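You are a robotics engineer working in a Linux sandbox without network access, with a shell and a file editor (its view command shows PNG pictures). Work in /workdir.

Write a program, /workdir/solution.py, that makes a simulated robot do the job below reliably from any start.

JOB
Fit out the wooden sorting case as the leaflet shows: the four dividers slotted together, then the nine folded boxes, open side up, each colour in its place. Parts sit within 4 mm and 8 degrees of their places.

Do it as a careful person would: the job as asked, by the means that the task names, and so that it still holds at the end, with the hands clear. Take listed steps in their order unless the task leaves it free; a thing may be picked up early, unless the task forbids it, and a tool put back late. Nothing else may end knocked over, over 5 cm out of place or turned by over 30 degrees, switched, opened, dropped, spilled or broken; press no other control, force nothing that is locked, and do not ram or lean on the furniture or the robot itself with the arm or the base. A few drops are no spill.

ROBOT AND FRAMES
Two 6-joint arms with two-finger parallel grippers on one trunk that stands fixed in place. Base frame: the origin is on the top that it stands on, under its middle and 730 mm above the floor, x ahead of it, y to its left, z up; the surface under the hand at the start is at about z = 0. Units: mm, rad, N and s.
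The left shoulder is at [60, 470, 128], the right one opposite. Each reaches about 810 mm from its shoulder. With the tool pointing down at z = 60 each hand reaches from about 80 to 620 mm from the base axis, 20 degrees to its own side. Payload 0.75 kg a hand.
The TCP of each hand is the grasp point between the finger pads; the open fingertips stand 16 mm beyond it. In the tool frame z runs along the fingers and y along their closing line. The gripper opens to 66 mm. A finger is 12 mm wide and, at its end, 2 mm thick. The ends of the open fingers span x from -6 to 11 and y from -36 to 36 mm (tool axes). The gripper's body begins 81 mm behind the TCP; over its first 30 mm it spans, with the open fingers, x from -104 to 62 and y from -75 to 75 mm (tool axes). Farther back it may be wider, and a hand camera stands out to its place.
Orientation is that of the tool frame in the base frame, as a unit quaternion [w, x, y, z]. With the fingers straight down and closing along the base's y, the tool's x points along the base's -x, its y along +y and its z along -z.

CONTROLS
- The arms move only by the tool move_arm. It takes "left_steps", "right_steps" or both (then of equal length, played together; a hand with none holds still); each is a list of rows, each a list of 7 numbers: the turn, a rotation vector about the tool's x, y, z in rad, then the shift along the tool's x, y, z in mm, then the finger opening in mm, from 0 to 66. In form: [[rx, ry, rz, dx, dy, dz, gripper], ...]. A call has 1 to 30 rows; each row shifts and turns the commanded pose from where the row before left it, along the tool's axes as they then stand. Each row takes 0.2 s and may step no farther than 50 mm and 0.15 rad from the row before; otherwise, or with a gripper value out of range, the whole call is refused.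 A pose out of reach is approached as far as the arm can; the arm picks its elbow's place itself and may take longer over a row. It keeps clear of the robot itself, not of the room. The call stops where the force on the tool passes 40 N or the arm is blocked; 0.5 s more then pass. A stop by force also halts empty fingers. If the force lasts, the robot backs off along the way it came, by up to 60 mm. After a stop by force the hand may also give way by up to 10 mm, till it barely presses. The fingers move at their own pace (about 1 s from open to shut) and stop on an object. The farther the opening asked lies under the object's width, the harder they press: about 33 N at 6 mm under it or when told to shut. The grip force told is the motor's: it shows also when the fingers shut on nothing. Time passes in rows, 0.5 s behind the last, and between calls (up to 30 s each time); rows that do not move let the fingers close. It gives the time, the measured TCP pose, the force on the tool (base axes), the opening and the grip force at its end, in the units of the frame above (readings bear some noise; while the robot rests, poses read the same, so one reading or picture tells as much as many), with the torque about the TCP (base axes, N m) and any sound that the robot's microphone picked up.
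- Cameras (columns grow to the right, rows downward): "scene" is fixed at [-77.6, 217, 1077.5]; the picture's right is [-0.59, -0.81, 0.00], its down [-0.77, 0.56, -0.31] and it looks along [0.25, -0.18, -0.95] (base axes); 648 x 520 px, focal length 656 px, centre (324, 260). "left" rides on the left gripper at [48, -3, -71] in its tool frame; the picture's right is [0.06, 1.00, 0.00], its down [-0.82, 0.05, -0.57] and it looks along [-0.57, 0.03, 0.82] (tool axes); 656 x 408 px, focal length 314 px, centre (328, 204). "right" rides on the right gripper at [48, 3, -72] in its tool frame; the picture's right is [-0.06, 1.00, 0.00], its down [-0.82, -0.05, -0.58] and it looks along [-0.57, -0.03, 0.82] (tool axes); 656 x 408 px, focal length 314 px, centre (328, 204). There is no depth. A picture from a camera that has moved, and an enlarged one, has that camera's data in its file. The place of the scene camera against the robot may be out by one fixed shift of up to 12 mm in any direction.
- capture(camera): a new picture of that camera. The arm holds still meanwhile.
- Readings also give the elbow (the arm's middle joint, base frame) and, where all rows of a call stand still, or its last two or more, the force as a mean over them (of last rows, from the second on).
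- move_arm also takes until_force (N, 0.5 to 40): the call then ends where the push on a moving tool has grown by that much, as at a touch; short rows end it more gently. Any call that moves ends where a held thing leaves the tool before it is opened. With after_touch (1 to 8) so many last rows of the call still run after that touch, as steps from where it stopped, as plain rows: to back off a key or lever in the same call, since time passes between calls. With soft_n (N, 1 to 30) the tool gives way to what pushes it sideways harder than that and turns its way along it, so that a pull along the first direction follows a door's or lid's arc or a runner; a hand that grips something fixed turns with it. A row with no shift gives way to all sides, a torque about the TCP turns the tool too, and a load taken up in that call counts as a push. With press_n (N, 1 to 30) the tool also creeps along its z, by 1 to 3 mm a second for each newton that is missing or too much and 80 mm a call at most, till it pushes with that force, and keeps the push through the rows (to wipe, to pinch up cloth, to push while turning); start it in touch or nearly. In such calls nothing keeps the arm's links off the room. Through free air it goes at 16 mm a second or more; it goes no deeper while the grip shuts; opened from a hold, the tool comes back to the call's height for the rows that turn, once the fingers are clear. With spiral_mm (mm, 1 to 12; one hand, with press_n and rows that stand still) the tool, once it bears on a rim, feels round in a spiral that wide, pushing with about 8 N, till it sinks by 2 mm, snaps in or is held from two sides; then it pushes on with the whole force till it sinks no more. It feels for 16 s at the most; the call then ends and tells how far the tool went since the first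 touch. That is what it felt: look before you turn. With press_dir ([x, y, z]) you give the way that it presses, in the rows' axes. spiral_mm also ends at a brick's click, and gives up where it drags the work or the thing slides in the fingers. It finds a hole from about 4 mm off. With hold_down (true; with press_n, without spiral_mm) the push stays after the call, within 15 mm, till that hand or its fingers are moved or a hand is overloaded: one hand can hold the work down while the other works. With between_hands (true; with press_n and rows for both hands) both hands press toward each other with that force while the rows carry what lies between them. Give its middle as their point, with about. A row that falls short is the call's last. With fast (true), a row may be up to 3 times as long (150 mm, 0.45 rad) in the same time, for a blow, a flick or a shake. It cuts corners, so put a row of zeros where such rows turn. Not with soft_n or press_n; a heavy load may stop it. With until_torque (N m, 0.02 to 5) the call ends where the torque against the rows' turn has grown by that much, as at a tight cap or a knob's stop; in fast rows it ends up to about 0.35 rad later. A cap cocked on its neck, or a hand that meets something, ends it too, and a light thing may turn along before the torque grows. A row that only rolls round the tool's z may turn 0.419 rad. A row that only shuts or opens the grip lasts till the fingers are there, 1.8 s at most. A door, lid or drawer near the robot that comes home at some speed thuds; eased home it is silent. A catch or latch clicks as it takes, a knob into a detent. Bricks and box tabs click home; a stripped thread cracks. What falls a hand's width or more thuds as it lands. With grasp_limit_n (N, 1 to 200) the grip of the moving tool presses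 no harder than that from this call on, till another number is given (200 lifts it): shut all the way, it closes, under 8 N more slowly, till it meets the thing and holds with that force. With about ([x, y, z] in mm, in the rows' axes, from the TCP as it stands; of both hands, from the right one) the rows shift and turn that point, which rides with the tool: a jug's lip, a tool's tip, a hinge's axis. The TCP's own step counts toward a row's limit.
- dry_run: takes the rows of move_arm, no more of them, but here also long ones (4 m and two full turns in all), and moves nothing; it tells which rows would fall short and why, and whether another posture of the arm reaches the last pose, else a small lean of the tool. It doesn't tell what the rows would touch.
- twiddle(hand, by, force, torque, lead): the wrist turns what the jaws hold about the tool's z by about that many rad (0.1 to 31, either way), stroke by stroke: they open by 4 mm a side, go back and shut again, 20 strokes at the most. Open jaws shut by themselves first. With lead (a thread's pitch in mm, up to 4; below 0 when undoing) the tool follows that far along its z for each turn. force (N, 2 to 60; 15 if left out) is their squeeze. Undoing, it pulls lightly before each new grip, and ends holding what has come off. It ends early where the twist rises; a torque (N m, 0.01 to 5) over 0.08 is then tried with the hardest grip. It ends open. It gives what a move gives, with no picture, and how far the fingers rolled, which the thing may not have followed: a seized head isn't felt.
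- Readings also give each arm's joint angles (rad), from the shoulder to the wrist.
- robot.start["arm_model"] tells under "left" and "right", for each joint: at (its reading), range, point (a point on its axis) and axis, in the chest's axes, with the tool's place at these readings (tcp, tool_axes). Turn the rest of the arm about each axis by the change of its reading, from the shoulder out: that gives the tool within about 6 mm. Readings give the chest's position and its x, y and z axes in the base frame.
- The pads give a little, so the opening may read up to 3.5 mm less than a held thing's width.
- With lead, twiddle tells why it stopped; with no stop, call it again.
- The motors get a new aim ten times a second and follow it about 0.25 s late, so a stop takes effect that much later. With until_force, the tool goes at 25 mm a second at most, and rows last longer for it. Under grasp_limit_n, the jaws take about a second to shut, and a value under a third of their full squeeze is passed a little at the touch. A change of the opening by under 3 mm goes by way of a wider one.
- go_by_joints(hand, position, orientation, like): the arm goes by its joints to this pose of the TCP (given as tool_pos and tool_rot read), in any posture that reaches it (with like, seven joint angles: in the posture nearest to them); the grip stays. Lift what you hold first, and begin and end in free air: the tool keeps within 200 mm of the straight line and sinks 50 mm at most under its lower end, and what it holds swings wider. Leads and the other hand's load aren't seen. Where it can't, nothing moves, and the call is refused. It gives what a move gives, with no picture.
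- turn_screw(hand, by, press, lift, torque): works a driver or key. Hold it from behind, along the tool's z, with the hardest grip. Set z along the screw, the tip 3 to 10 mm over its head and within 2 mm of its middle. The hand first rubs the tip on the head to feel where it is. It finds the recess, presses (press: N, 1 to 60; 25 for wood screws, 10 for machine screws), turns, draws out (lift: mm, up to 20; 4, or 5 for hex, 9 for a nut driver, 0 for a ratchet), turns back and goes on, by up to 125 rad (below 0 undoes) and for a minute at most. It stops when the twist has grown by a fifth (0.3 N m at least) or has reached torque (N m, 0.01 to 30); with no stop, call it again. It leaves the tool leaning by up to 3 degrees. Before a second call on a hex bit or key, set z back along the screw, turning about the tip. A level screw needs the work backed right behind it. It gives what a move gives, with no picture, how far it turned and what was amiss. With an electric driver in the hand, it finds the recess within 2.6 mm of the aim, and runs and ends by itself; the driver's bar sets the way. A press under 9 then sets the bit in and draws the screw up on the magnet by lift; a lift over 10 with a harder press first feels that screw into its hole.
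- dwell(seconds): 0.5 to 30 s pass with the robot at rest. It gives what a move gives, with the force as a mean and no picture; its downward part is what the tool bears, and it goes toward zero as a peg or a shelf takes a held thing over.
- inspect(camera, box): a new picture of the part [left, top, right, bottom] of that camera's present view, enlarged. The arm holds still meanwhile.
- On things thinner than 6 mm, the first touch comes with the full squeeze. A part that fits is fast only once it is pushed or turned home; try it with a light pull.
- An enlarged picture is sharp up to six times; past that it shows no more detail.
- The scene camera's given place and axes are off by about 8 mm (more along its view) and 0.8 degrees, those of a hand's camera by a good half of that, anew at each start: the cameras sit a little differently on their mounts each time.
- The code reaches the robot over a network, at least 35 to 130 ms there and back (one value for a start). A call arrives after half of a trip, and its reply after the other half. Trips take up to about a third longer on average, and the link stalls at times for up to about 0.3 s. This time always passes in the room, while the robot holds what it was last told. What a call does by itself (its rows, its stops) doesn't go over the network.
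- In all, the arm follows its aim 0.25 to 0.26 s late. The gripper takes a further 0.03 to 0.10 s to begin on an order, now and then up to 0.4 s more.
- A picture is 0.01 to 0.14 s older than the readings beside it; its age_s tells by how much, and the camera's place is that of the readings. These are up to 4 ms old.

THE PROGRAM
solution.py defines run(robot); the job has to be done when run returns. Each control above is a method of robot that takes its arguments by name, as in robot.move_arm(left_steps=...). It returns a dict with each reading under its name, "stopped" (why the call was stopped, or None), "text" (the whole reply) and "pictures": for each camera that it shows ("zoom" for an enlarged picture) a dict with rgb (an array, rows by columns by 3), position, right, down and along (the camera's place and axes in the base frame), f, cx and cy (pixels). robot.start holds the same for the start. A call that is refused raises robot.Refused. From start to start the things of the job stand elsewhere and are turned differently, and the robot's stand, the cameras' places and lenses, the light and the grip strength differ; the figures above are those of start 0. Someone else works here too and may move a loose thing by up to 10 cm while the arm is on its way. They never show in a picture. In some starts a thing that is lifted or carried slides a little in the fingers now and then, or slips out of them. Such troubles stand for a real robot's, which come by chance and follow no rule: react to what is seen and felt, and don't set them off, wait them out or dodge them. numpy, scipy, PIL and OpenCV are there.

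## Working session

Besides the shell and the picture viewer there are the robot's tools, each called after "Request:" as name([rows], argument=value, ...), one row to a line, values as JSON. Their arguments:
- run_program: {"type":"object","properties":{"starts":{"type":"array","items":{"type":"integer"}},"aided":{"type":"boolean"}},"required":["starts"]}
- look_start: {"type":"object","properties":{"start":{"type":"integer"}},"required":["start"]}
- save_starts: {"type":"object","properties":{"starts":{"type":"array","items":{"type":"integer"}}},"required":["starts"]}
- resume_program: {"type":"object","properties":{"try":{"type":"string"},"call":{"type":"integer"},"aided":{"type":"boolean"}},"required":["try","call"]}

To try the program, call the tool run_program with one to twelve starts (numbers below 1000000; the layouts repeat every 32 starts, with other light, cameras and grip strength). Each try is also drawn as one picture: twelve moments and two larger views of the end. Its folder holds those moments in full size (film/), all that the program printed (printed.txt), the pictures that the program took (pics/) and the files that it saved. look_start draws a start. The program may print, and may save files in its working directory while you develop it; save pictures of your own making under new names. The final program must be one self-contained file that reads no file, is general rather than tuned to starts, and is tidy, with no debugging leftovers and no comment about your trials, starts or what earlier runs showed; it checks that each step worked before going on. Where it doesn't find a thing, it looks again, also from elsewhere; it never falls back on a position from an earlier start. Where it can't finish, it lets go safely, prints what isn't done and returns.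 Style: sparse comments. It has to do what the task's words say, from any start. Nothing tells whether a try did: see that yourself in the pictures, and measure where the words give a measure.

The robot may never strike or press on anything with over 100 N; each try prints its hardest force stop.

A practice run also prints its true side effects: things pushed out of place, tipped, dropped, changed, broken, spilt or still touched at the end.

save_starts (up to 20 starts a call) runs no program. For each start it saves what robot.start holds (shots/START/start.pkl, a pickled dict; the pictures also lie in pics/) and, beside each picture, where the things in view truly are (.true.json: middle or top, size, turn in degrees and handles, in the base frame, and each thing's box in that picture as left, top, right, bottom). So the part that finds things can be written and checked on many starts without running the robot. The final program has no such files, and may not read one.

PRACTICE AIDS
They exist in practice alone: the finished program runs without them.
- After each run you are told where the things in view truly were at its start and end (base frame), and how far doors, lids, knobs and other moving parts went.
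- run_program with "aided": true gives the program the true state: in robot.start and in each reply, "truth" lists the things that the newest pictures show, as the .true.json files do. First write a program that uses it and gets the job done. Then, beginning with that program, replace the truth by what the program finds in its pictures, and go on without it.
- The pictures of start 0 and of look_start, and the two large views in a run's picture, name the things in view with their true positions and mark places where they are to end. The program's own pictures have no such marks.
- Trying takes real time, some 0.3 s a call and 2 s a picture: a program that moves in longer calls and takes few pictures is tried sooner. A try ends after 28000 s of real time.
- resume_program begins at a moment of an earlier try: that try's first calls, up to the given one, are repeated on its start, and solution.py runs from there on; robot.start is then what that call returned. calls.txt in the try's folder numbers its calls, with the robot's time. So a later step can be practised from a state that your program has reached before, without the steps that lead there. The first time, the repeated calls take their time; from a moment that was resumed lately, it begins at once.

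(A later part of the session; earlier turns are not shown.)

Request:
run_program(starts=[2,7,16,23,25,29,4,6,8,9,10,11])

```text
start 2: the program ran to its end; ended at 1419 s after 1018 calls; force stops 0; side effects: none; picture: runs/017_start2/film.png
truly, at the start (base frame, mm): wooden sorting case middle [317.0, 106.0, 20.0], turned -87.0 degrees; dark divider middle [109.0, 330.0, 15.0], turned 32.0 degrees; dark divider middle [347.0, 393.0, 17.0], turned 99.0 degrees; white divider middle [248.0, 390.0, 17.0], turned -82.0 degrees; white divider middle [385.0, 342.0, 17.0], turned -87.0 degrees; red card cell middle [465.0, -327.0, 14.0], turned -55.0 degrees; orange card cell middle [499.0, -150.0, 23.0], turned 180.0 degrees; yellow card cell middle [302.0, -169.0, 23.0], turned -122.0 degrees; green card cell middle [390.0, -140.0, 23.0], turned 128.0 degrees; teal card cell middle [143.0, -236.0, 20.0], turned 38.0 degrees; blue card cell middle [318.0, -57.0, 23.0], turned -85.0 degrees; purple card cell middle [406.0, -52.0, 23.0], turned -84.0 degrees; pink card cell middle [280.0, -343.0, 14.0], turned -10.0 degrees; white card cell middle [167.0, -141.0, 23.0], turned 159.0 degrees; sorting case board middle [410.0, 98.0, 8.0], turned -87.0 degrees; sorting case leaflet middle [576.0, 106.0, 142.0], turned -87.0 degrees
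truly, at the end (base frame, mm): wooden sorting case middle [317.0, 103.0, 20.0], turned -87.0 degrees; dark divider middle [287.0, 101.0, 23.0], turned 93.0 degrees; dark divider middle [340.0, 98.0, 26.0], turned 89.0 degrees; white divider middle [248.0, 390.0, 17.0], turned -82.0 degrees; white divider middle [181.0, 17.0, 17.0], turned -90.0 degrees; red card cell middle [465.0, -327.0, 14.0], turned -55.0 degrees; orange card cell middle [499.0, -150.0, 23.0], turned 180.0 degrees; yellow card cell middle [302.0, -170.0, 23.0], turned -122.0 degrees; green card cell middle [390.0, -140.0, 23.0], turned 128.0 degrees; teal card cell middle [143.0, -236.0, 20.0], turned 37.0 degrees; blue card cell middle [318.0, -57.0, 23.0], turned -85.0 degrees; purple card cell middle [406.0, -52.0, 23.0], turned -84.0 degrees; pink card cell middle [280.0, -343.0, 14.0], turned -10.0 degrees; white card cell middle [167.0, -141.0, 23.0], turned 159.0 degrees
Trying again: the dark divider does not show over its grooves.
Trying again: the right camera finds no place to look from.
Trying again: the right camera finds no place to look from.
Trying again: the white divider does not show over its grooves.
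Trying again: the white divider does not show over its grooves.
Trying again: the white divider does not show over its grooves.
Trying again: the white divider does not show over its grooves.
Trying again: the white divider does not show over its grooves.
Trying again: the white divider does not show over its grooves.
Trying again: the white divider does not show over its grooves.
Trying again: the white divider does not show over its grooves.
Trying again: the white divider does not show over its grooves.
Trying again: the white divider does not show over its grooves.
Trying again: the white divider does not show over its grooves.
Giving up: the white divider could not be put in.
Not in place: white divider, white divider, red box, orange box, yellow box, green box, teal box, blue box, purple box, pink box, white box.
time 1419.2 cpu 90

start 7: the program ran to its end; ended at 876 s after 498 calls; force stops 0; side effects: none; picture: runs/017_start7/film.png
truly, at the start (base frame, mm): wooden sorting case middle [353.0, -13.0, 20.0], turned -88.0 degrees; dark divider middle [347.0, 201.0, 17.0], turned 179.0 degrees; dark divider middle [113.0, 213.0, 9.0], turned 127.0 degrees; white divider middle [147.0, 34.0, 17.0], turned -98.0 degrees; white divider middle [408.0, 317.0, 17.0], turned 67.0 degrees; red card cell middle [311.0, -243.0, 23.0], turned -86.0 degrees; orange card cell middle [482.0, -429.0, 14.0], turned -47.0 degrees; yellow card cell middle [168.0, -112.0, 23.0], turned -175.0 degrees; green card cell middle [197.0, -256.0, 23.0], turned 128.0 degrees; teal card cell middle [371.0, -465.0, 14.0], turned 81.0 degrees; blue card cell middle [310.0, -159.0, 23.0], turned -87.0 degrees; purple card cell middle [398.0, -158.0, 23.0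], turned -86.0 degrees; pink card cell middle [281.0, -444.0, 14.0], turned -67.0 degrees; white card cell middle [426.0, -239.0, 23.0], turned 75.0 degrees
truly, at the end (base frame, mm): wooden sorting case middle [354.0, -13.0, 20.0], turned -88.0 degrees; dark divider middle [323.0, -13.0, 23.0], turned 92.0 degrees; dark divider middle [385.0, -11.0, 23.0], turned -88.0 degrees; white divider middle [355.0, -43.0, 23.0], turned -178.0 degrees; white divider middle [353.0, 18.0, 23.0], turned -178.0 degrees; red card cell middle [415.0, 52.0, 29.0], turned -89.0 degrees; orange card cell middle [414.0, -9.0, 29.0], turned -89.0 degrees; yellow card cell middle [417.0, -72.0, 29.0], turned -178.0 degrees; green card cell middle [353.0, 48.0, 29.0], turned 92.0 degrees; teal card cell middle [353.0, -13.0, 29.0], turned 92.0 degrees; blue card cell middle [355.0, -73.0, 29.0], turned -88.0 degrees; purple card cell middle [290.0, 47.0, 29.0], turned -88.0 degrees; pink card cell middle [294.0, -15.0, 29.0], turned -88.0 degrees; white card cell middle [294.0, -77.0, 29.0], turned 92.0 degrees
Trying again: the dark divider does not show over its grooves.
Trying again: the case has moved.
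Trying again: the white box is not seen to sit in its cell.
All parts are in place.
time 876.1 cpu 57

start 16: the program ran to its end; ended at 1093 s after 628 calls; force stops 1, the hardest at 46 N; side effects: none; picture: runs/017_start16/film.png
truly, at the start (base frame, mm): wooden sorting case middle [319.0, 90.0, 20.0], turned -89.0 degrees; dark divider middle [263.0, 312.0, 17.0], turned -109.0 degrees; dark divider middle [364.0, 411.0, 17.0], turned -93.0 degrees; white divider middle [109.0, 275.0, 2.0], turned -101.0 degrees; white divider middle [394.0, 325.0, 17.0], turned -89.0 degrees; red card cell middle [124.0, -94.0, 19.0], turned 57.0 degrees; orange card cell middle [334.0, -343.0, 14.0], turned 124.0 degrees; yellow card cell middle [304.0, -165.0, 23.0], turned 177.0 degrees; green card cell middle [499.0, -265.0, 23.0], turned -58.0 degrees; teal card cell middle [409.0, -133.0, 23.0], turned -124.0 degrees; blue card cell middle [494.0, -185.0, 23.0], turned -171.0 degrees; purple card cell middle [276.0, -70.0, 23.0], turned -174.0 degrees; pink card cell middle [158.0, -187.0, 23.0], turned 170.0 degrees; white card cell middle [209.0, -390.0, 14.0], turned 102.0 degrees; sorting case board middle [412.0, 80.0, 8.0], turned -89.0 degrees; sorting case leaflet middle [578.0, 84.0, 142.0], turned -89.0 degrees
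truly, at the end (base frame, mm): wooden sorting case middle [319.0, 90.0, 20.0], turned -89.0 degrees; dark divider middle [289.0, 89.0, 23.0], turned -89.0 degrees; dark divider middle [350.0, 90.0, 23.0], turned 91.0 degrees; white divider middle [319.0, 120.0, 23.0], turned 1.0 degrees; white divider middle [320.0, 58.0, 23.0], turned -179.0 degrees; red card cell middle [378.0, 153.0, 29.0], turned 92.0 degrees; orange card cell middle [379.0, 91.0, 29.0], turned 91.0 degrees; yellow card cell middle [382.0, 29.0, 29.0], turned -178.0 degrees; green card cell middle [316.0, 152.0, 29.0], turned -88.0 degrees; teal card cell middle [319.0, 90.0, 29.0], turned -89.0 degrees; blue card cell middle [321.0, 28.0, 29.0], turned -179.0 degrees; purple card cell middle [255.0, 150.0, 29.0], turned -179.0 degrees; pink card cell middle [258.0, 87.0, 29.0], turned -179.0 degrees; white card cell middle [262.0, 25.0, 29.0], turned 91.0 degrees
Trying again: the dark divider does not show over its grooves.
Trying again: the dark divider is not in the fingers.
Trying again: the dark divider is not in the fingers.
Trying again: there is no room to put down the dark divider.
Trying again: the case has moved.
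Trying again: the case has moved.
Trying again: no hand can get at the white divider.
Trying again: no hand can get at the white divider.
Trying again: the way to the white divider is blocked: stopped in row 5 (left hand): the force on the tool passed its limit at 46 N (the readings are from after the stop); the commanded pose is now the measured one.
All parts are in place.
time 1092.9 cpu 74

start 23: the program ran to its end; ended at 674 s after 378 calls; force stops 0; side effects: none; picture: runs/017_start23/film.png
truly, at the start (base frame, mm): wooden sorting case middle [309.0, 205.0, 20.0], turned -92.0 degrees; dark divider middle [197.0, 507.0, 17.0], turned -63.0 degrees; dark divider middle [336.0, 438.0, 17.0], turned -92.0 degrees; white divider middle [294.0, 505.0, 17.0], turned -102.0 degrees; white divider middle [441.0, 476.0, 17.0], turned 36.0 degrees; red card cell middle [402.0, -45.0, 23.0], turned -154.0 degrees; orange card cell middle [268.0, -234.0, 14.0], turned 148.0 degrees; yellow card cell middle [177.0, 59.0, 23.0], turned 38.0 degrees; green card cell middle [478.0, -136.0, 23.0], turned 58.0 degrees; teal card cell middle [75.0, -175.0, 14.0], turned -91.0 degrees; blue card cell middle [240.0, -36.0, 23.0], turned 9.0 degrees; purple card cell middle [385.0, 41.0, 23.0], turned -89.0 degrees; pink card cell middle [416.0, -266.0, 14.0], turned -25.0 degrees; white card cell middle [143.0, -31.0, 23.0], turned -15.0 degrees; sorting case board middle [401.0, 191.0, 8.0], turned -92.0 degrees; sorting case leaflet middle [567.0, 186.0, 142.0], turned -92.0 degrees
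truly, at the end (base frame, mm): wooden sorting case middle [309.0, 205.0, 20.0], turned -92.0 degrees; dark divider middle [278.0, 206.0, 23.0], turned 88.0 degrees; dark divider middle [339.0, 204.0, 23.0], turned -92.0 degrees; white divider middle [309.0, 236.0, 23.0], turned 178.0 degrees; white divider middle [308.0, 175.0, 23.0], turned -2.0 degrees; red card cell middle [372.0, 265.0, 29.0], turned 178.0 degrees; orange card cell middle [371.0, 205.0, 29.0], turned 178.0 degrees; yellow card cell middle [367.0, 141.0, 29.0], turned -2.0 degrees; green card cell middle [310.0, 267.0, 29.0], turned 88.0 degrees; teal card cell middle [308.0, 206.0, 29.0], turned -92.0 degrees; blue card cell middle [307.0, 144.0, 29.0], turned -2.0 degrees; purple card cell middle [249.0, 270.0, 29.0], turned -92.0 degrees; pink card cell middle [247.0, 207.0, 29.0], turned -2.0 degrees; white card cell middle [245.0, 146.0, 29.0], turned -2.0 degrees; sorting case board middle [401.0, 191.0, 8.0], turned -92.0 degrees
Trying again: the right camera finds no place to look from.
Trying again: the right camera finds no place to look from.
Trying again: the right arm was stopped on its way: stopped in row 9 (right hand): the arm was blocked (upper arm on something outside); the commanded pose is now the measured one.
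All parts are in place.
time 674.2 cpu 55

start 25: the program ran to its end; ended at 655 s after 400 calls; force stops 0; side effects: none; picture: runs/017_start25/film.png
truly, at the start (base frame, mm): wooden sorting case middle [241.0, 186.0, 20.0], turned 174.0 degrees; dark divider middle [202.0, 520.0, 17.0], turned 101.0 degrees; dark divider middle [324.0, 477.0, 17.0], turned 77.0 degrees; white divider middle [284.0, 428.0, 17.0], turned -89.0 degrees; white divider middle [434.0, 453.0, 17.0], turned -88.0 degrees; red card cell middle [136.0, -100.0, 19.0], turned 171.0 degrees; orange card cell middle [273.0, -252.0, 14.0], turned -167.0 degrees; yellow card cell middle [234.0, 33.0, 23.0], turned -87.0 degrees; green card cell middle [480.0, -144.0, 23.0], turned -145.0 degrees; teal card cell middle [179.0, -250.0, 14.0], turned -111.0 degrees; blue card cell middle [331.0, -48.0, 23.0], turned -111.0 degrees; purple card cell middle [432.0, 1.0, 23.0], turned -131.0 degrees; pink card cell middle [448.0, -228.0, 14.0], turned -83.0 degrees; white card cell middle [148.0, 26.0, 21.0], turned -84.0 degrees; sorting case board middle [419.0, 185.0, 8.0], turned -89.0 degrees; sorting case leaflet middle [585.0, 187.0, 142.0], turned -89.0 degrees
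truly, at the end (base frame, mm): wooden sorting case middle [241.0, 186.0, 20.0], turned 174.0 degrees; dark divider middle [238.0, 154.0, 23.0], turned 174.0 degrees; dark divider middle [243.0, 209.0, 31.0], turned -10.0 degrees; white divider middle [284.0, 428.0, 17.0], turned -89.0 degrees; white divider middle [340.0, 59.0, 25.0], turned 15.0 degrees; red card cell middle [136.0, -100.0, 19.0], turned 171.0 degrees; orange card cell middle [273.0, -252.0, 14.0], turned -167.0 degrees; yellow card cell middle [234.0, 32.0, 23.0], turned -87.0 degrees; green card cell middle [480.0, -144.0, 23.0], turned -145.0 degrees; teal card cell middle [179.0, -250.0, 14.0], turned -111.0 degrees; blue card cell middle [331.0, -48.0, 23.0], turned -111.0 degrees; purple card cell middle [432.0, 1.0, 23.0], turned -131.0 degrees; pink card cell middle [448.0, -228.0, 14.0], turned -83.0 degrees; white card cell middle [148.0, 25.0, 21.0], turned -85.0 degrees; sorting case board middle [419.0, 185.0, 8.0], turned -89.0 degrees
Trying again: the white divider does not show over its grooves.
Trying again: the white divider does not show over its grooves.
Trying again: the white divider does not show over its grooves.
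Trying again: the white divider is not in the fingers.
Trying again: the white divider is not in the fingers.
Trying again: there is no room to put down the white divider.
Trying again: the white divider is not in the fingers.
Trying again: the white divider is not in the fingers.
Trying again: there is no room to put down the white divider.
Trying again: the white divider is not in the fingers.
Trying again: the white divider is not in the fingers.
Trying again: there is no room to put down the white divider.
Giving up: the white divider could not be put in.
Not in place: white divider, white divider, red box, orange box, yellow box, green box, teal box, blue box, purple box, pink box, white box.
time 655.4 cpu 56

start 29: the program ran to its end; ended at 319 s after 118 calls; force stops 0; side effects: none; picture: runs/017_start29/film.png
truly, at the start (base frame, mm): wooden sorting case middle [330.0, 194.0, 20.0], turned -96.0 degrees; dark divider middle [206.0, 482.0, 17.0], turned -66.0 degrees; dark divider middle [455.0, 479.0, 17.0], turned -91.0 degrees; white divider middle [283.0, 442.0, 17.0], turned -92.0 degrees; white divider middle [403.0, 437.0, 17.0], turned -92.0 degrees; red card cell middle [434.0, -250.0, 14.0], turned -57.0 degrees; orange card cell middle [225.0, -257.0, 14.0], turned -166.0 degrees; yellow card cell middle [304.0, -15.0, 23.0], turned 41.0 degrees; green card cell middle [120.0, -44.0, 21.0], turned -169.0 degrees; teal card cell middle [107.0, -145.0, 19.0], turned -170.0 degrees; blue card cell middle [165.0, 292.0, 23.0], turned 158.0 degrees; purple card cell middle [406.0, 28.0, 23.0], turned -63.0 degrees; pink card cell middle [312.0, -105.0, 23.0], turned -78.0 degrees; white card cell middle [441.0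, -144.0, 23.0], turned 173.0 degrees; sorting case board middle [405.0, 192.0, 8.0], turned -92.0 degrees; sorting case leaflet middle [571.0, 185.0, 142.0], turned -92.0 degrees
truly, at the end (base frame, mm): wooden sorting case middle [330.0, 194.0, 20.0], turned -96.0 degrees; dark divider middle [206.0, 482.0, 17.0], turned -66.0 degrees; dark divider middle [455.0, 479.0, 17.0], turned -91.0 degrees; white divider middle [283.0, 442.0, 17.0], turned -92.0 degrees; white divider middle [403.0, 437.0, 17.0], turned -92.0 degrees; red card cell middle [434.0, -250.0, 14.0], turned -57.0 degrees; orange card cell middle [225.0, -257.0, 14.0], turned -166.0 degrees; yellow card cell middle [304.0, -15.0, 23.0], turned 41.0 degrees; green card cell middle [120.0, -44.0, 21.0], turned -169.0 degrees; teal card cell middle [107.0, -145.0, 19.0], turned -170.0 degrees; blue card cell middle [165.0, 292.0, 23.0], turned 158.0 degrees; purple card cell middle [406.0, 28.0, 23.0], turned -63.0 degrees; pink card cell middle [312.0, -105.0, 23.0], turned -78.0 degrees; white card cell middle [441.0, -144.0, 23.0], turned 173.0 degrees; sorting case board middle [405.0, 192.0, 8.0], turned -92.0 degrees
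Giving up: the case cannot be measured.
Not in place: dark divider, dark divider, white divider, white divider, red box, orange box, yellow box, green box, teal box, blue box, purple box, pink box, white box.
time 318.8 cpu 78

start 4: the program ran to its end; ended at 645 s after 346 calls; force stops 0; side effects: none; picture: runs/017_start4/film.png
truly, at the start (base frame, mm): wooden sorting case middle [308.0, 96.0, 20.0], turned -90.0 degrees; dark divider middle [170.0, 242.0, 17.0], turned 79.0 degrees; dark divider middle [391.0, 427.0, 17.0], turned 140.0 degrees; white divider middle [231.0, 353.0, 17.0], turned -83.0 degrees; white divider middle [441.0, 109.0, 17.0], turned -88.0 degrees; red card cell middle [113.0, -110.0, 19.0], turned 26.0 degrees; orange card cell middle [379.0, -162.0, 23.0], turned -64.0 degrees; yellow card cell middle [374.0, -239.0, 23.0], turned -1.0 degrees; green card cell middle [227.0, -242.0, 23.0], turned 174.0 degrees; teal card cell middle [475.0, -182.0, 23.0], turned 85.0 degrees; blue card cell middle [153.0, 45.0, 23.0], turned 13.0 degrees; purple card cell middle [425.0, -77.0, 23.0], turned 104.0 degrees; pink card cell middle [306.0, -382.0, 14.0], turned -100.0 degrees; white card cell middle [119.0, -257.0, 20.0], turned 102.0 degrees; sorting case board middle [401.0, 85.0, 8.0], turned -90.0 degrees; sorting case leaflet middle [567.0, 85.0, 142.0], turned -90.0 degrees
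truly, at the end (base frame, mm): wooden sorting case middle [308.0, 96.0, 20.0], turned -90.0 degrees; dark divider middle [278.0, 96.0, 23.0], turned 90.0 degrees; dark divider middle [339.0, 96.0, 23.0], turned 90.0 degrees; white divider middle [308.0, 65.0, 23.0], turned 0.0 degrees; white divider middle [308.0, 127.0, 23.0], turned 0.0 degrees; red card cell middle [369.0, 158.0, 29.0], turned 0.0 degrees; orange card cell middle [368.0, 95.0, 29.0], turned -89.0 degrees; yellow card cell middle [371.0, 35.0, 29.0], turned 1.0 degrees; green card cell middle [307.0, 158.0, 29.0], turned -180.0 degrees; teal card cell middle [310.0, 94.0, 29.0], turned -89.0 degrees; blue card cell middle [308.0, 34.0, 29.0], turned 0.0 degrees; purple card cell middle [245.0, 158.0, 29.0], turned 180.0 degrees; pink card cell middle [249.0, 95.0, 29.0], turned -90.0 degrees; white card cell middle [249.0, 34.0, 29.0], turned 90.0 degrees
Trying again: the white box is not seen to sit in its cell.
All parts are in place.
time 644.6 cpu 55

start 6: the program ran to its end; ended at 699 s after 399 calls; force stops 0; side effects: none; picture: runs/017_start6/film.png
truly, at the start (base frame, mm): wooden sorting case middle [277.0, 57.0, 20.0], turned -90.0 degrees; dark divider middle [84.0, 260.0, 15.0], turned 150.0 degrees; dark divider middle [299.0, 290.0, 17.0], turned -90.0 degrees; white divider middle [239.0, 290.0, 17.0], turned -90.0 degrees; white divider middle [429.0, 338.0, 17.0], turned 15.0 degrees; red card cell middle [230.0, -234.0, 23.0], turned -9.0 degrees; orange card cell middle [372.0, -398.0, 14.0], turned -116.0 degrees; yellow card cell middle [167.0, -159.0, 23.0], turned 87.0 degrees; green card cell middle [323.0, -218.0, 23.0], turned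 52.0 degrees; teal card cell middle [247.0, -425.0, 14.0], turned 116.0 degrees; blue card cell middle [91.0, -133.0, 21.0], turned 81.0 degrees; purple card cell middle [336.0, -105.0, 23.0], turned -165.0 degrees; pink card cell middle [93.0, -249.0, 22.0], turned -68.0 degrees; white card cell middle [349.0, -306.0, 23.0], turned 138.0 degrees; sorting case board middle [369.0, 44.0, 8.0], turned -90.0 degrees; sorting case leaflet middle [535.0, 43.0, 142.0], turned -90.0 degrees
truly, at the end (base frame, mm): wooden sorting case middle [276.0, 54.0, 20.0], turned -90.0 degrees; dark divider middle [307.0, 54.0, 23.0], turned 90.0 degrees; dark divider middle [245.0, 55.0, 23.0], turned -90.0 degrees; white divider middle [276.0, 85.0, 23.0], turned 0.0 degrees; white divider middle [276.0, 23.0, 23.0], turned 0.0 degrees; red card cell middle [336.0, 116.0, 29.0], turned 0.0 degrees; orange card cell middle [338.0, 52.0, 29.0], turned -90.0 degrees; yellow card cell middle [338.0, -7.0, 29.0], turned 90.0 degrees; green card cell middle [277.0, 118.0, 29.0], turned 0.0 degrees; teal card cell middle [278.0, 54.0, 29.0], turned 90.0 degrees; blue card cell middle [277.0, -7.0, 29.0], turned 90.0 degrees; purple card cell middle [215.0, 116.0, 29.0], turned -180.0 degrees; pink card cell middle [214.0, 55.0, 29.0], turned 179.0 degrees; white card cell middle [215.0, -8.0, 29.0], turned -180.0 degrees
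Trying again: the green box is not in the fingers.
Trying again: the pink box is not seen to sit in its cell.
All parts are in place.
time 699.2 cpu 57

start 8: the program ran to its end; ended at 687 s after 367 calls; force stops 0; side effects: none; picture: runs/017_start8/film.png
truly, at the start (base frame, mm): wooden sorting case middle [328.0, 2.0, 20.0], turned -91.0 degrees; dark divider middle [132.0, 200.0, 15.0], turned 1.0 degrees; dark divider middle [304.0, 224.0, 17.0], turned 177.0 degrees; white divider middle [469.0, 284.0, 17.0], turned -155.0 degrees; white divider middle [174.0, 318.0, 17.0], turned 100.0 degrees; red card cell middle [214.0, -227.0, 23.0], turned -144.0 degrees; orange card cell middle [402.0, -329.0, 23.0], turned -95.0 degrees; yellow card cell middle [305.0, -468.0, 14.0], turned 149.0 degrees; green card cell middle [392.0, -250.0, 23.0], turned 177.0 degrees; teal card cell middle [75.0, -303.0, 14.0], turned 75.0 degrees; blue card cell middle [493.0, -302.0, 23.0], turned -76.0 degrees; purple card cell middle [415.0, -150.0, 23.0], turned 85.0 degrees; pink card cell middle [156.0, 18.0, 23.0], turned -75.0 degrees; white card cell middle [305.0, -252.0, 23.0], turned -166.0 degrees; sorting case board middle [420.0, -12.0, 8.0], turned -91.0 degrees; sorting case leaflet middle [586.0, -15.0, 142.0], turned -91.0 degrees
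truly, at the end (base frame, mm): wooden sorting case middle [328.0, 2.0, 20.0], turned -91.0 degrees; dark divider middle [359.0, 1.0, 23.0], turned 89.0 degrees; dark divider middle [298.0, 3.0, 23.0], turned 89.0 degrees; white divider middle [329.0, 33.0, 23.0], turned 179.0 degrees; white divider middle [327.0, -28.0, 23.0], turned -1.0 degrees; red card cell middle [390.0, 63.0, 29.0], turned -1.0 degrees; orange card cell middle [391.0, 0.0, 29.0], turned -91.0 degrees; yellow card cell middle [388.0, -61.0, 29.0], turned 179.0 degrees; green card cell middle [330.0, 63.0, 29.0], turned 179.0 degrees; teal card cell middle [330.0, 2.0, 29.0], turned 89.0 degrees; blue card cell middle [326.0, -60.0, 29.0], turned -91.0 degrees; purple card cell middle [268.0, 65.0, 29.0], turned 89.0 degrees; pink card cell middle [264.0, 4.0, 29.0], turned -91.0 degrees; white card cell middle [268.0, -59.0, 29.0], turned 179.0 degrees
Trying again: the left arm does not reach.
All parts are in place.
time 686.8 cpu 63

start 9: the program ran to its end; ended at 1019 s after 608 calls; force stops 0; side effects: none; picture: runs/017_start9/film.png
truly, at the start (base frame, mm): wooden sorting case middle [341.0, -5.0, 20.0], turned 173.0 degrees; dark divider middle [204.0, 288.0, 17.0], turned -135.0 degrees; dark divider middle [410.0, 385.0, 17.0], turned -93.0 degrees; white divider middle [289.0, 315.0, 17.0], turned -90.0 degrees; white divider middle [447.0, 359.0, 17.0], turned 96.0 degrees; red card cell middle [502.0, -246.0, 23.0], turned -78.0 degrees; orange card cell middle [360.0, -253.0, 23.0], turned 73.0 degrees; yellow card cell middle [177.0, 58.0, 23.0], turned -107.0 degrees; green card cell middle [411.0, -164.0, 23.0], turned -87.0 degrees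; teal card cell middle [266.0, -165.0, 23.0], turned -114.0 degrees; blue card cell middle [146.0, -209.0, 21.0], turned 73.0 degrees; purple card cell middle [494.0, -377.0, 14.0], turned 68.0 degrees; pink card cell middle [379.0, -366.0, 14.0], turned -33.0 degrees; white card cell middle [148.0, -356.0, 14.0], turned -29.0 degrees; sorting case board middle [422.0, 70.0, 8.0], turned -90.0 degrees; sorting case leaflet middle [588.0, 70.0, 142.0], turned -90.0 degrees
truly, at the end (base frame, mm): wooden sorting case middle [341.0, -5.0, 20.0], turned 173.0 degrees; dark divider middle [337.0, -36.0, 23.0], turned 173.0 degrees; dark divider middle [345.0, 25.0, 23.0], turned -7.0 degrees; white divider middle [372.0, -10.0, 23.0], turned -97.0 degrees; white divider middle [310.0, -1.0, 23.0], turned 83.0 degrees; red card cell middle [288.0, 64.0, 29.0], turned -98.0 degrees; orange card cell middle [351.0, 56.0, 29.0], turned 83.0 degrees; yellow card cell middle [410.0, 47.0, 29.0], turned -98.0 degrees; green card cell middle [282.0, 3.0, 29.0], turned -98.0 degrees; teal card cell middle [341.0, -7.0, 29.0], turned -97.0 degrees; blue card cell middle [404.0, -14.0, 29.0], turned 82.0 degrees; purple card cell middle [272.0, -59.0, 29.0], turned 83.0 degrees; pink card cell middle [334.0, -66.0, 29.0], turned -7.0 degrees; white card cell middle [396.0, -76.0, 29.0], turned 173.0 degrees
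Trying again: the blue box is not in the fingers.
Trying again: the white box is not seen to sit in its cell.
All parts are in place.
time 1019.1 cpu 53

start 10: the program ran to its end; ended at 335 s after 118 calls; force stops 0; side effects: none; picture: runs/017_start10/film.png
truly, at the start (base frame, mm): wooden sorting case middle [367.0, 76.0, 20.0], turned 0.0 degrees; dark divider middle [197.0, 270.0, 17.0], turned -67.0 degrees; dark divider middle [324.0, 302.0, 17.0], turned -83.0 degrees; white divider middle [291.0, 313.0, 17.0], turned -90.0 degrees; white divider middle [451.0, 380.0, 17.0], turned 133.0 degrees; red card cell middle [251.0, -93.0, 23.0], turned 148.0 degrees; orange card cell middle [478.0, -184.0, 23.0], turned -91.0 degrees; yellow card cell middle [406.0, -103.0, 23.0], turned -167.0 degrees; green card cell middle [182.0, 44.0, 23.0], turned 23.0 degrees; teal card cell middle [149.0, -117.0, 21.0], turned -170.0 degrees; blue card cell middle [139.0, -197.0, 20.0], turned 111.0 degrees; purple card cell middle [305.0, -263.0, 23.0], turned -51.0 degrees; pink card cell middle [393.0, -266.0, 23.0], turned -62.0 degrees; white card cell middle [156.0, -340.0, 14.0], turned 41.0 degrees; sorting case board middle [424.0, 68.0, 8.0], turned -90.0 degrees; sorting case leaflet middle [590.0, 68.0, 142.0], turned -90.0 degrees
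truly, at the end (base frame, mm): wooden sorting case middle [367.0, 76.0, 20.0], turned 0.0 degrees; dark divider middle [197.0, 270.0, 17.0], turned -67.0 degrees; dark divider middle [324.0, 302.0, 17.0], turned -83.0 degrees; white divider middle [291.0, 313.0, 17.0], turned -90.0 degrees; white divider middle [451.0, 380.0, 17.0], turned 133.0 degrees; red card cell middle [251.0, -93.0, 23.0], turned 148.0 degrees; orange card cell middle [478.0, -184.0, 23.0], turned -91.0 degrees; yellow card cell middle [406.0, -103.0, 23.0], turned -167.0 degrees; green card cell middle [182.0, 44.0, 23.0], turned 23.0 degrees; teal card cell middle [149.0, -117.0, 21.0], turned -170.0 degrees; blue card cell middle [139.0, -197.0, 20.0], turned 111.0 degrees; purple card cell middle [305.0, -263.0, 23.0], turned -51.0 degrees; pink card cell middle [393.0, -266.0, 23.0], turned -62.0 degrees; white card cell middle [156.0, -340.0, 14.0], turned 41.0 degrees
Giving up: the case cannot be measured.
Not in place: dark divider, dark divider, white divider, white divider, red box, orange box, yellow box, green box, teal box, blue box, purple box, pink box, white box.
time 334.8 cpu 87

start 11: the program ran to its end; ended at 782 s after 352 calls; force stops 0; side effects: none; picture: runs/017_start11/film.png
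truly, at the start (base frame, mm): wooden sorting case middle [249.0, 32.0, 20.0], turned -13.0 degrees; dark divider middle [147.0, 303.0, 17.0], turned -107.0 degrees; dark divider middle [15.0, 245.0, 8.0], turned -91.0 degrees; white divider middle [239.0, 265.0, 17.0], turned -90.0 degrees; white divider middle [417.0, 335.0, 17.0], turned 99.0 degrees; red card cell middle [308.0, -428.0, 14.0], turned -48.0 degrees; orange card cell middle [388.0, -296.0, 23.0], turned 69.0 degrees; yellow card cell middle [292.0, -210.0, 23.0], turned -161.0 degrees; green card cell middle [407.0, -417.0, 14.0], turned -133.0 degrees; teal card cell middle [209.0, -223.0, 23.0], turned 18.0 degrees; blue card cell middle [272.0, -130.0, 23.0], turned -88.0 degrees; purple card cell middle [375.0, -189.0, 23.0], turned 24.0 degrees; pink card cell middle [80.0, -293.0, 19.0], turned -102.0 degrees; white card cell middle [190.0, -312.0, 23.0], turned -83.0 degrees; sorting case board middle [372.0, 20.0, 8.0], turned -90.0 degrees; sorting case leaflet middle [538.0, 20.0, 142.0], turned -90.0 degrees
truly, at the end (base frame, mm): wooden sorting case middle [249.0, 32.0, 20.0], turned -13.0 degrees; dark divider middle [256.0, 62.0, 23.0], turned 166.0 degrees; dark divider middle [15.0, 245.0, 8.0], turned -91.0 degrees; white divider middle [239.0, 265.0, 17.0], turned -90.0 degrees; white divider middle [417.0, 335.0, 17.0], turned 99.0 degrees; red card cell middle [308.0, -428.0, 14.0], turned -48.0 degrees; orange card cell middle [388.0, -296.0, 23.0], turned 69.0 degrees; yellow card cell middle [292.0, -210.0, 23.0], turned -161.0 degrees; green card cell middle [407.0, -417.0, 14.0], turned -133.0 degrees; teal card cell middle [209.0, -223.0, 23.0], turned 18.0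 degrees; blue card cell middle [272.0, -130.0, 23.0], turned -88.0 degrees; purple card cell middle [375.0, -189.0, 23.0], turned 24.0 degrees; pink card cell middle [80.0, -293.0, 19.0], turned -102.0 degrees; white card cell middle [190.0, -312.0, 23.0], turned -83.0 degrees
Trying again: the dark divider is not to be seen.
Trying again: no hand can get at the dark divider.
Trying again: the dark divider is not to be seen.
Trying again: the dark divider is not to be seen.
Trying again: the dark divider is not to be seen.
Trying again: the dark divider is not to be seen.
Trying again: the dark divider is not to be seen.
Trying again: no hand can get at the dark divider.
Trying again: the dark divider is not to be seen.
Trying again: the dark divider is not to be seen.
Trying again: the dark divider is not to be seen.
Trying again: the dark divider is not to be seen.
Giving up: the dark divider could not be put in.
Not in place: dark divider, white divider, white divider, red box, orange box, yellow box, green box, teal box, blue box, purple box, pink box, white box.
time 782.4 cpu 69
```

```bash
cd /workdir && cat tr.sh && ./tr.sh 017_start2 '1,95p' | cut -c1-190
```

```text
#!/bin/bash
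# tr.sh RUN [sed-range]
sed 's/ cpu[0-9]*//; s/ \. / /; s/ -> - / /; s/^ *//' runs/$1/trace.txt | cut -c1-140 | sed -n "${2:-p}"
83.0 c40 p15 track red box -> True (468.1 -324.6 10.4 y35.1 t1) s0.84 n221
83.0 c40 p15 find red box -> True (468.1 -324.6 10.4 y35.1 t1)
83.0 c40 p15 track orange box -> True (499.5 -147.2 23.5 y0.3 t1) s0.80 n164
83.0 c40 p15 find orange box -> True (499.5 -147.2 23.5 y0.3 t1)
83.0 c40 p15 track yellow box -> True (303.6 -168.4 22.1 y58.2 t2) s0.79 n248
83.0 c40 p15 find yellow box -> True (303.6 -168.4 22.1 y58.2 t2)
83.0 c40 p15 track green box -> True (392.2 -138.1 21.9 y38.8 t3) s0.80 n143
83.0 c40 p15 find green box -> True (392.2 -138.1 21.9 y38.8 t3)
83.0 c40 p15 track teal box -> True (144.9 -236.4 17.4 y38.2 t10) s0.85 n164
83.0 c40 p15 find teal box -> True (144.9 -236.4 17.4 y38.2 t10)
83.0 c40 p15 track blue box -> True (318.7 -55.6 22.9 y5.2 t3) s0.87 n89
83.0 c40 p15 find blue box -> True (318.7 -55.6 22.9 y5.2 t3)
83.0 c40 p15 track purple box -> True (406.1 -50.3 23.8 y5.8 t3) s0.83 n154
83.0 c40 p15 find purple box -> True (406.1 -50.3 23.8 y5.8 t3)
83.0 c40 p15 track pink box -> True (283.2 -342.2 11.0 y80.4 t0) s0.79 n207
83.0 c40 p15 find pink box -> True (283.2 -342.2 11.0 y80.4 t0)
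83.0 c40 p15 track white box -> True (168.4 -140.3 19.0 y68.7 t1) s0.73 n205
83.0 c40 p15 find white box -> True (168.4 -140.3 19.0 y68.7 t1)
83.0 c40 p15 track dark divider -> True (344.9 394.6 16.2 y99.8 t0) s0.79 n333
83.0 c40 p15 find dark divider -> True (344.9 394.6 16.2 y99.8 t0)
83.0 c40 p15 track dark divider -> True (105.4 329.3 9.9 y32.4 t3) s0.76 n163
83.0 c40 p15 find dark divider -> True (105.4 329.3 9.9 y32.4 t3)
83.0 c40 p15 track white divider -> True (383.4 343.8 16.1 y93.1 t0) s0.73 n329
83.0 c40 p15 find white divider -> True (383.4 343.8 16.1 y93.1 t0)
83.0 c40 p15 track white divider -> True (246.1 389.9 18.1 y98.4 t0) s0.71 n214
83.0 c40 p15 find white divider -> True (246.1 389.9 18.1 y98.4 t0)
83.0 c40 p15 get_bearings -> True []
83.0 c40 p15 > fit dark divider
83.0 c40 p15 > pick dark divider .
83.0 c40 p15 route dark divider -> plan 1.6 left g0.7 open16 (285.8 105.1 23.0 y93.2 t0) 
83.0 c40 p15 > locate dark divider left
106.3 c42 p16 track dark divider -> True (345.6 395.4 16.1 y99.8 t0) s0.79 n166
106.3 c42 p16 route dark divider -> plan 1.6 left g0.7 open16 (285.8 105.1 23.0 y93.2 t0) 
110.3 c44 p17 track dark divider -> True (345.4 395.2 16.4 y99.9 t0) s0.77 n383
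112.5 c45 p17 settle left (348.2 379.1 53.9 y99.9 t180) [ 0.1 -0.5  0.6]
114.2 c46 p17 slide left (348.2 379.1 29.9 y99.9 t180) [-0.2  0.3  1.3]
116.1 c47 p17 shut left dark divider 4.0 w3.5 (16.1 0.0 14.8 y0.0 t180)
118.5 c48 p17 slide left (347.5 379.9 94.4 y99.9 t180) 10 [ 0.3 -0.7  1.5]
118.5 c48 p17 > slot_in left (0.0 30.7 14.0 y180.0 t0)
123.9 c50 p17 watch_slot left (347.1 108.6 23.0 y93.2 t0) [-121.2  241.   191.7]
123.9 c51 p18 check_hold left -> True (16.8 7.0 13.8 y-2.6 t179) in case (-0.6 36.1 71.7 y-177.5 t1)
123.9 c52 p19 track case -> True (316.5 107.0 9.0 y-86.8 t0) s0.94 n238
125.8 c53 p19 settle left (340.3 92.1 64.1 y90.5 t179) [0.7 1.5 1. ]
126.9 c55 p20 watch_slot left (347.2 108.7 23.0 y93.2 t0) [-120.8  239.6  191.7]
126.9 c56 p21 check_hold left -> True (18.0 7.3 16.5 y-3.2 t178) in case (-2.6 31.8 39.2 y-179.5 t1)
128.9 c57 p21 settle left (339.8 91.2 59.2 y90.0 t178) 3 [ 0.7 -0.2  1. ]
128.9 c58 p22 check_hold left -> True (18.2 7.4 16.5 y-3.1 t178) in case (0.2 31.6 34.0 y179.6 t0)
137.8 c63 p22 settle left (339.7 91.1 59.1 y90.1 t178) 20 [0.3 0.2 1.2]
137.8 c64 p23 check_hold left -> True (18.0 7.4 16.4 y-3.1 t178) in case (-0.1 31.0 34.2 y-180.0 t0)
139.2 c66 p24 perch dark divider (347.2 108.7 23.0 y93.2 t0) -> True ('s0.75 n182', array([[-0.2, -1.1,  5.5],       [-0.5,  1. , 15.7]]))
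139.2 c66 p24 is_home dark divider -> False (0.8 31.1 24.6 y-179.4 t4)
141.7 c68 p24 slide left (339.7 91.2 51.6 y90.1 t178) 4 [-1.   1.5 -1.3]
144.4 c70 p24 slide left (339.8 89.0 51.6 y90.1 t178) 1.2 [ 0.3 -0.3  3.4]
145.7 c72 p25 perch dark divider (347.2 108.7 23.0 y93.2 t0) -> True ('s0.77 n177', array([[-0.9, -2.4,  5.5],       [-1.2,  1.3, 15.5]]))
145.7 c72 p25 is_home dark divider -> False (1.5 31.1 24.5 y-178.9 t3)
147.8 c73 p25 slide left (337.7 91.1 51.5 y90.1 t178) 1.2 [-0.1  0.5 -2.9]
147.8 c74 p26 perch dark divider (347.2 108.7 23.0 y93.2 t0) -> True ('s0.75 n166', array([[-0.3, -0.4,  5. ],       [-0.6,  2.4, 15.1]]))
147.8 c74 p26 is_home dark divider -> False (0.8 29.6 24.0 y-179.2 t3)
149.7 c75 p26 slide left (341.7 91.3 51.1 y90.1 t178) 1.2 [-0.6 -1.   2.5]
149.7 c76 p27 perch dark divider (347.2 108.7 23.0 y93.2 t0) -> True ('s0.80 n181', array([[-2.6,  2.5,  9.4],       [-2.7,  1.2, 15.6]]))
149.7 c76 p27 is_home dark divider -> False (3.0 29.2 26.5 y179.6 t4)
152.0 c78 p27 slide left (339.7 91.2 53.5 y90.1 t178) 4 [-0.2  1.2 -1.2]
155.1 c80 p27 slide left (339.8 89.0 53.5 y90.1 t178) 1.2 [ 1.2 -0.3  3.1]
156.3 c82 p28 perch dark divider (347.2 108.7 23.0 y93.2 t0) -> True ('s0.76 n183', array([[-2.5,  1.3,  9.8],       [-2.7,  0.5, -0.4]]))
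156.3 c82 p28 is_home dark divider -> False (2.2 29.5 18.7 y179.8 t3)
159.4 c83 p28 slide left (336.9 91.1 45.7 y90.1 t178) 1.2 [ 0.8 -0.2  1.6]
159.4 c84 p29 perch dark divider (347.2 108.7 23.0 y93.2 t0) -> False ('s0.56 n173', array([[-2.5,  1.3,  9.8],       [-2.7,  0.5, -0.4]]))
159.4 c84 p29 ! slot_in the dark divider does not show over its grooves
159.4 c84 p29 > recover dark divider
162.9 c86 p29 slide left (337.4 90.7 112.3 y90.1 t178) 10 [-0.  -0.2 -0.6]
162.9 c86 p29 > seek dark divider
162.9 c86 p29 > look_over .
162.9 c86 p29 > locate case
172.0 c90 p30 track case -> True (316.0 106.7 8.7 y-86.8 t0) s0.80 n380
172.0 c91 p31 perch dark divider (346.7 108.5 22.7 y-86.8 t0) -> True ('s0.73 n196', array([[-0.5, -2.2, -0.3],       [-0.5,  2.2,  0.3]]))
172.0 c91 p31 is_home dark divider -> True (0.0 30.7 14.0 y0.0 t0)
172.0 c91 p31 > fit dark divider
172.0 c91 p31 > pick dark divider .
172.0 c91 p31 route dark divider -> plan 3.5 left g1.9 open16 (285.4 105.1 22.7 y93.2 t0) 
172.0 c91 p31 > locate dark divider left
175.9 c93 p32 track dark divider -> True (105.7 330.7 14.6 y32.1 t4) s0.88 n165
175.9 c93 p32 route dark divider -> plan 3.5 left g1.9 open16 (285.4 105.1 22.7 y93.2 t0) 
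179.8 c95 p33 track dark divider -> True (105.9 330.5 15.0 y32.0 t4) s0.81 n350
184.5 c98 p33 settle left (86.9 318.6 50.8 y32.0 t158) [ 0.5 -0.3  1.3]
186.3 c99 p33 slide left (86.9 318.6 26.8 y32.0 t158) [-0.1 -0.6  1.5]
188.1 c100 p33 shut left dark divider 4.0 w3.5 (16.1 -0.0 21.0 y-0.0 t162)
190.5 c101 p33 slide left (86.8 318.3 92.4 y32.2 t158) 10 [-0.8 -1.3  1. ]
190.5 c101 p33 > slot_in left (0.0 -30.7 14.0 y180.0 t0)
193.0 c102 p33 ! watch_slot the right camera finds no place to look from
193.0 c102 p33 ! slot_in the right camera finds no place to look from
193.0 c102 p33 > recover dark divider
195.8 c103 p33 slide left (287.0 84.3 159.6 y93.2 t162) 10 [-0.4 -1.1 -0.5]
195.8 c103 p33 > slot_in left (0.0 -30.7 14.0 y180.0 t0)
196.7 c104 p33 ! watch_slot the right camera finds no place to look from
196.7 c104 p33 ! slot_in the right camera finds no place to look from
```

```bash
cd /workdir && ./tr.sh 017_start25 '1,75p' | cut -c1-190; cat ex/showpics.py
```

```text
91.2 c44 p17 track red box -> True (135.6 -98.4 15.6 y-8.4 t10) s0.83 n201
91.2 c44 p17 find red box -> True (135.6 -98.4 15.6 y-8.4 t10)
91.2 c44 p17 track orange box -> True (273.7 -251.1 10.8 y13.4 t3) s0.72 n143
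91.2 c44 p17 find orange box -> True (273.7 -251.1 10.8 y13.4 t3)
91.2 c44 p17 track yellow box -> True (233.6 33.8 21.6 y3.0 t1) s0.77 n318
91.2 c44 p17 find yellow box -> True (233.6 33.8 21.6 y3.0 t1)
91.2 c44 p17 track green box -> True (481.1 -141.9 20.1 y35.1 t0) s0.75 n129
91.2 c44 p17 find green box -> True (481.1 -141.9 20.1 y35.1 t0)
91.2 c44 p17 track teal box -> True (179.3 -249.6 11.4 y68.6 t0) s0.82 n100
91.2 c44 p17 find teal box -> True (179.3 -249.6 11.4 y68.6 t0)
91.2 c44 p17 track blue box -> True (331.5 -47.0 20.5 y69.7 t3) s0.76 n140
91.2 c44 p17 find blue box -> True (331.5 -47.0 20.5 y69.7 t3)
91.2 c44 p17 track purple box -> True (431.7 2.4 23.7 y49.7 t2) s0.77 n155
91.2 c44 p17 find purple box -> True (431.7 2.4 23.7 y49.7 t2)
91.2 c44 p17 track pink box -> True (449.4 -226.8 10.2 y7.6 t1) s0.78 n171
91.2 c44 p17 find pink box -> True (449.4 -226.8 10.2 y7.6 t1)
91.2 c44 p17 track white box -> True (147.7 26.3 19.7 y6.6 t17) s0.84 n211
91.2 c44 p17 find white box -> True (147.7 26.3 19.7 y6.6 t17)
91.2 c44 p17 track dark divider -> True (322.2 477.3 15.7 y77.5 t0) s0.80 n229
91.2 c44 p17 find dark divider -> True (322.2 477.3 15.7 y77.5 t0)
91.2 c44 p17 track dark divider -> True (200.1 522.5 15.1 y100.6 t0) s0.82 n130
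91.2 c44 p17 find dark divider -> True (200.1 522.5 15.1 y100.6 t0)
91.2 c44 p17 track white divider -> True (432.1 453.8 17.3 y92.6 t0) s0.89 n267
91.2 c44 p17 find white divider -> True (432.1 453.8 17.3 y92.6 t0)
91.2 c44 p17 track white divider -> True (282.2 429.2 16.3 y90.7 t0) s0.78 n171
91.2 c44 p17 find white divider -> True (282.2 429.2 16.3 y90.7 t0)
91.2 c44 p17 get_bearings -> True []
91.2 c44 p17 > fit dark divider
91.2 c44 p17 > pick dark divider .
91.2 c44 p17 route dark divider -> plan 1.8 left g0.7 open16 (237.8 156.2 23.0 y-5.7 t0) 
91.2 c44 p17 > locate dark divider left
111.1 c46 p18 track dark divider -> True (322.9 477.6 15.9 y77.8 t0) s0.77 n166
111.1 c46 p18 route dark divider -> plan 1.8 left g0.7 open16 (237.8 156.2 23.0 y-5.7 t0) 
114.5 c48 p19 track dark divider -> True (322.9 477.9 16.4 y77.6 t0) s0.79 n348
116.5 c49 p19 settle left (320.8 468.5 53.8 y-102.4 t180) [ 1.1 -0.  -0.5]
118.1 c50 p19 slide left (320.8 468.5 29.8 y-102.4 t180) [ 0.1 -0.4 -0. ]
120.0 c51 p19 shut left dark divider 4.0 w3.6 (-10.0 0.0 13.4 y180.0 t180)
122.3 c52 p19 slide left (320.9 467.7 93.1 y-102.6 t180) 10 [ 1.6 -0.3  0.6]
122.3 c52 p19 > slot_in left (0.0 30.7 14.0 y0.0 t0)
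128.9 c54 p19 watch_slot left (243.8 217.3 23.0 y-5.7 t0) [  25.3 -268.   193.1]
128.9 c55 p20 check_hold left -> True (-11.6 1.3 14.1 y179.6 t173) in case (1.3 31.8 68.3 y0.5 t8)
128.9 c56 p21 track case -> True (241.0 186.6 8.8 y-5.7 t0) s0.92 n189
131.6 c57 p21 settle left (230.7 217.4 62.3 y173.9 t173) [0.1 0.3 0.2]
135.8 c59 p22 watch_slot left (244.1 217.2 22.8 y-5.7 t0) [ -74.3 -164.7  284.3]
135.8 c60 p23 check_hold left -> True (-11.0 1.2 15.1 y179.6 t173) in case (-0.5 30.8 40.2 y-0.2 t0)
137.9 c61 p23 settle left (231.3 217.4 55.4 y174.0 t173) 3 [0.5 0.3 0.5]
137.9 c62 p24 check_hold left -> True (-11.1 0.9 14.9 y179.7 t173) in case (0.6 30.7 33.7 y-0.3 t0)
159.3 c74 p24 settle left (231.2 217.7 55.2 y174.0 t173) 20 [-0.2  0.1 -0.1]
159.3 c75 p25 check_hold left -> True (-11.4 1.1 15.1 y178.5 t172) in case (0.1 30.9 32.8 y1.2 t1)
172.4 c82 p25 settle left (230.7 217.8 55.2 y172.9 t172) 20 [ 0.2 -0.2 -0.1]
172.4 c83 p26 check_hold left -> True (-11.5 1.3 15.2 y178.5 t172) in case (0.4 30.6 32.8 y0.0 t0)
174.2 c85 p27 perch dark divider (244.1 217.2 22.8 y-5.7 t0) -> True ('s0.84 n59', array([[ 0.1,  0.3,  0. ],       [-0.1,  0.3, 10. ]]))
174.2 c85 p27 is_home dark divider -> False (-0.4 30.9 19.0 y-0.0 t3)
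177.0 c87 p27 slide left (230.6 217.7 42.3 y172.8 t172) 4 [-0.7 -0.4  0.2]
180.4 c89 p27 slide left (230.6 217.7 37.3 y172.8 t172) 1.2 [-0.4 -0.9  3.4]
181.8 c91 p28 perch dark divider (244.1 217.2 22.8 y-5.7 t0) -> True ('s0.84 n64', array([[ 0.1,  0. , -0.1],       [-0.2, -0.1,  9.9]]))
181.8 c91 p28 is_home dark divider -> False (-0.5 30.4 18.9 y-0.0 t3)
183.7 c92 p28 slide left (230.8 219.7 42.2 y172.8 t172) 1.2 [-0.9 -1.3 -0.8]
183.7 c93 p29 perch dark divider (244.1 217.2 22.8 y-5.7 t0) -> True ('s0.88 n65', array([[ 0.7,  0.9, -0. ],       [ 0. , -0.6, 15.8]]))
183.7 c93 p29 is_home dark divider -> False (-0.3 30.6 21.9 y-0.4 t5)
185.6 c94 p29 slide left (230.4 215.7 45.2 y172.8 t172) 1.2 [ 0.6  0.2 -0.7]
185.6 c95 p30 perch dark divider (244.1 217.2 22.8 y-5.7 t0) -> True ('s0.84 n59', array([[-0.3, -0. , -0. ],       [-0.4,  1.5,  5.1]]))
185.6 c95 p30 is_home dark divider -> False (-0.6 31.2 16.5 y0.4 t2)
188.1 c97 p30 slide left (230.6 217.7 39.8 y172.8 t172) 4 [-0.5 -1.3  1.4]
190.8 c99 p30 slide left (230.6 217.7 37.3 y172.8 t172) 1.2 [-0.1 -1.6  3.1]
192.1 c101 p31 perch dark divider (244.1 217.2 22.8 y-5.7 t0) -> True ('s0.85 n61', array([[-0.3,  0. , -0. ],       [-0.3,  1.1,  5.1]]))
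192.1 c101 p31 is_home dark divider -> False (-0.5 31.1 16.5 y0.3 t2)
194.0 c102 p31 slide left (230.9 220.5 39.8 y172.8 t172) 1.2 [-0.9 -2.5 -0.5]
194.0 c103 p32 perch dark divider (244.1 217.2 22.8 y-5.7 t0) -> True ('s0.83 n63', array([[ 0.2,  0.8,  0. ],       [-0.1, -0.8,  9.9]]))
194.0 c103 p32 is_home dark divider -> False (-0.4 30.5 18.9 y-0.5 t3)
195.9 c104 p32 slide left (230.3 214.9 42.2 y172.8 t172) 1.2 [ 0.4 -1.1  1.5]
195.9 c105 p33 perch dark divider (244.1 217.2 22.8 y-5.7 t0) -> True ('s0.87 n56', array([[-0.7,  0.1, -0. ],       [-0.7,  1. ,  0.1]]))
195.9 c105 p33 is_home dark divider -> True (-0.0 30.7 14.0 y0.0 t0)
199.4 c107 p33 slide left (231.1 214.2 108.8 y173.2 t172) 10 [ 0.1 -1.3  0.4]
199.4 c107 p33 > fit dark divider
import sys; sys.path.insert(0,'.')
from data import *
d=sys.argv[1];P=load(d)[1];ims=[]
args=sys.argv[2:];cols=2;over=True;size=(656,408)
for a in list(args):
    if a.startswith('c'):cols=int(a[1:]);args.remove(a)
    if a=='raw':over=False;args.remove(a)
    if a=='small':size=(440,274);args.remove(a)
for i in map(int,args):
    j,v=at_pic(d,i,P);w=j.world
    im=v.raw.copy()
    if over:
        S=pickle.load(open(d+'/states.pkl','rb'));w2=restore(d,i+1 if i+1 in S else 'end').world
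        T=[t for t in [w.case]+w.parts if t.pose]
        for t in T: im=draw(v,[t],im,[o for o in T if o is not t])
    s=min(size[0]/im.shape[1],size[1]/im.shape[0]);im=cv2.resize(im,None,fx=s,fy=s,interpolation=cv2.INTER_AREA)
    c=np.zeros((size[1],size[0],3),np.uint8);c[:im.shape[0],:im.shape[1]]=im;cv2.putText(c,str(i),(5,20),0,.7,(255,0,0),2);ims.append(c)
while len(ims)%cols:ims.append(ims[0]*0)
Image.fromarray(np.vstack([np.hstack(ims[k:k+cols]) for k in range(0,len(ims),cols)])).save('o.png')
```

```bash
cd /workdir && python ex/showpics.py runs/017_start2 18 20 23 24 29 31 && cp o.png o1.png && python ex/showpics.py runs/017_start25 20 23 26 27 30 33 && cp o.png o2.png
```

```text
(no output)
```

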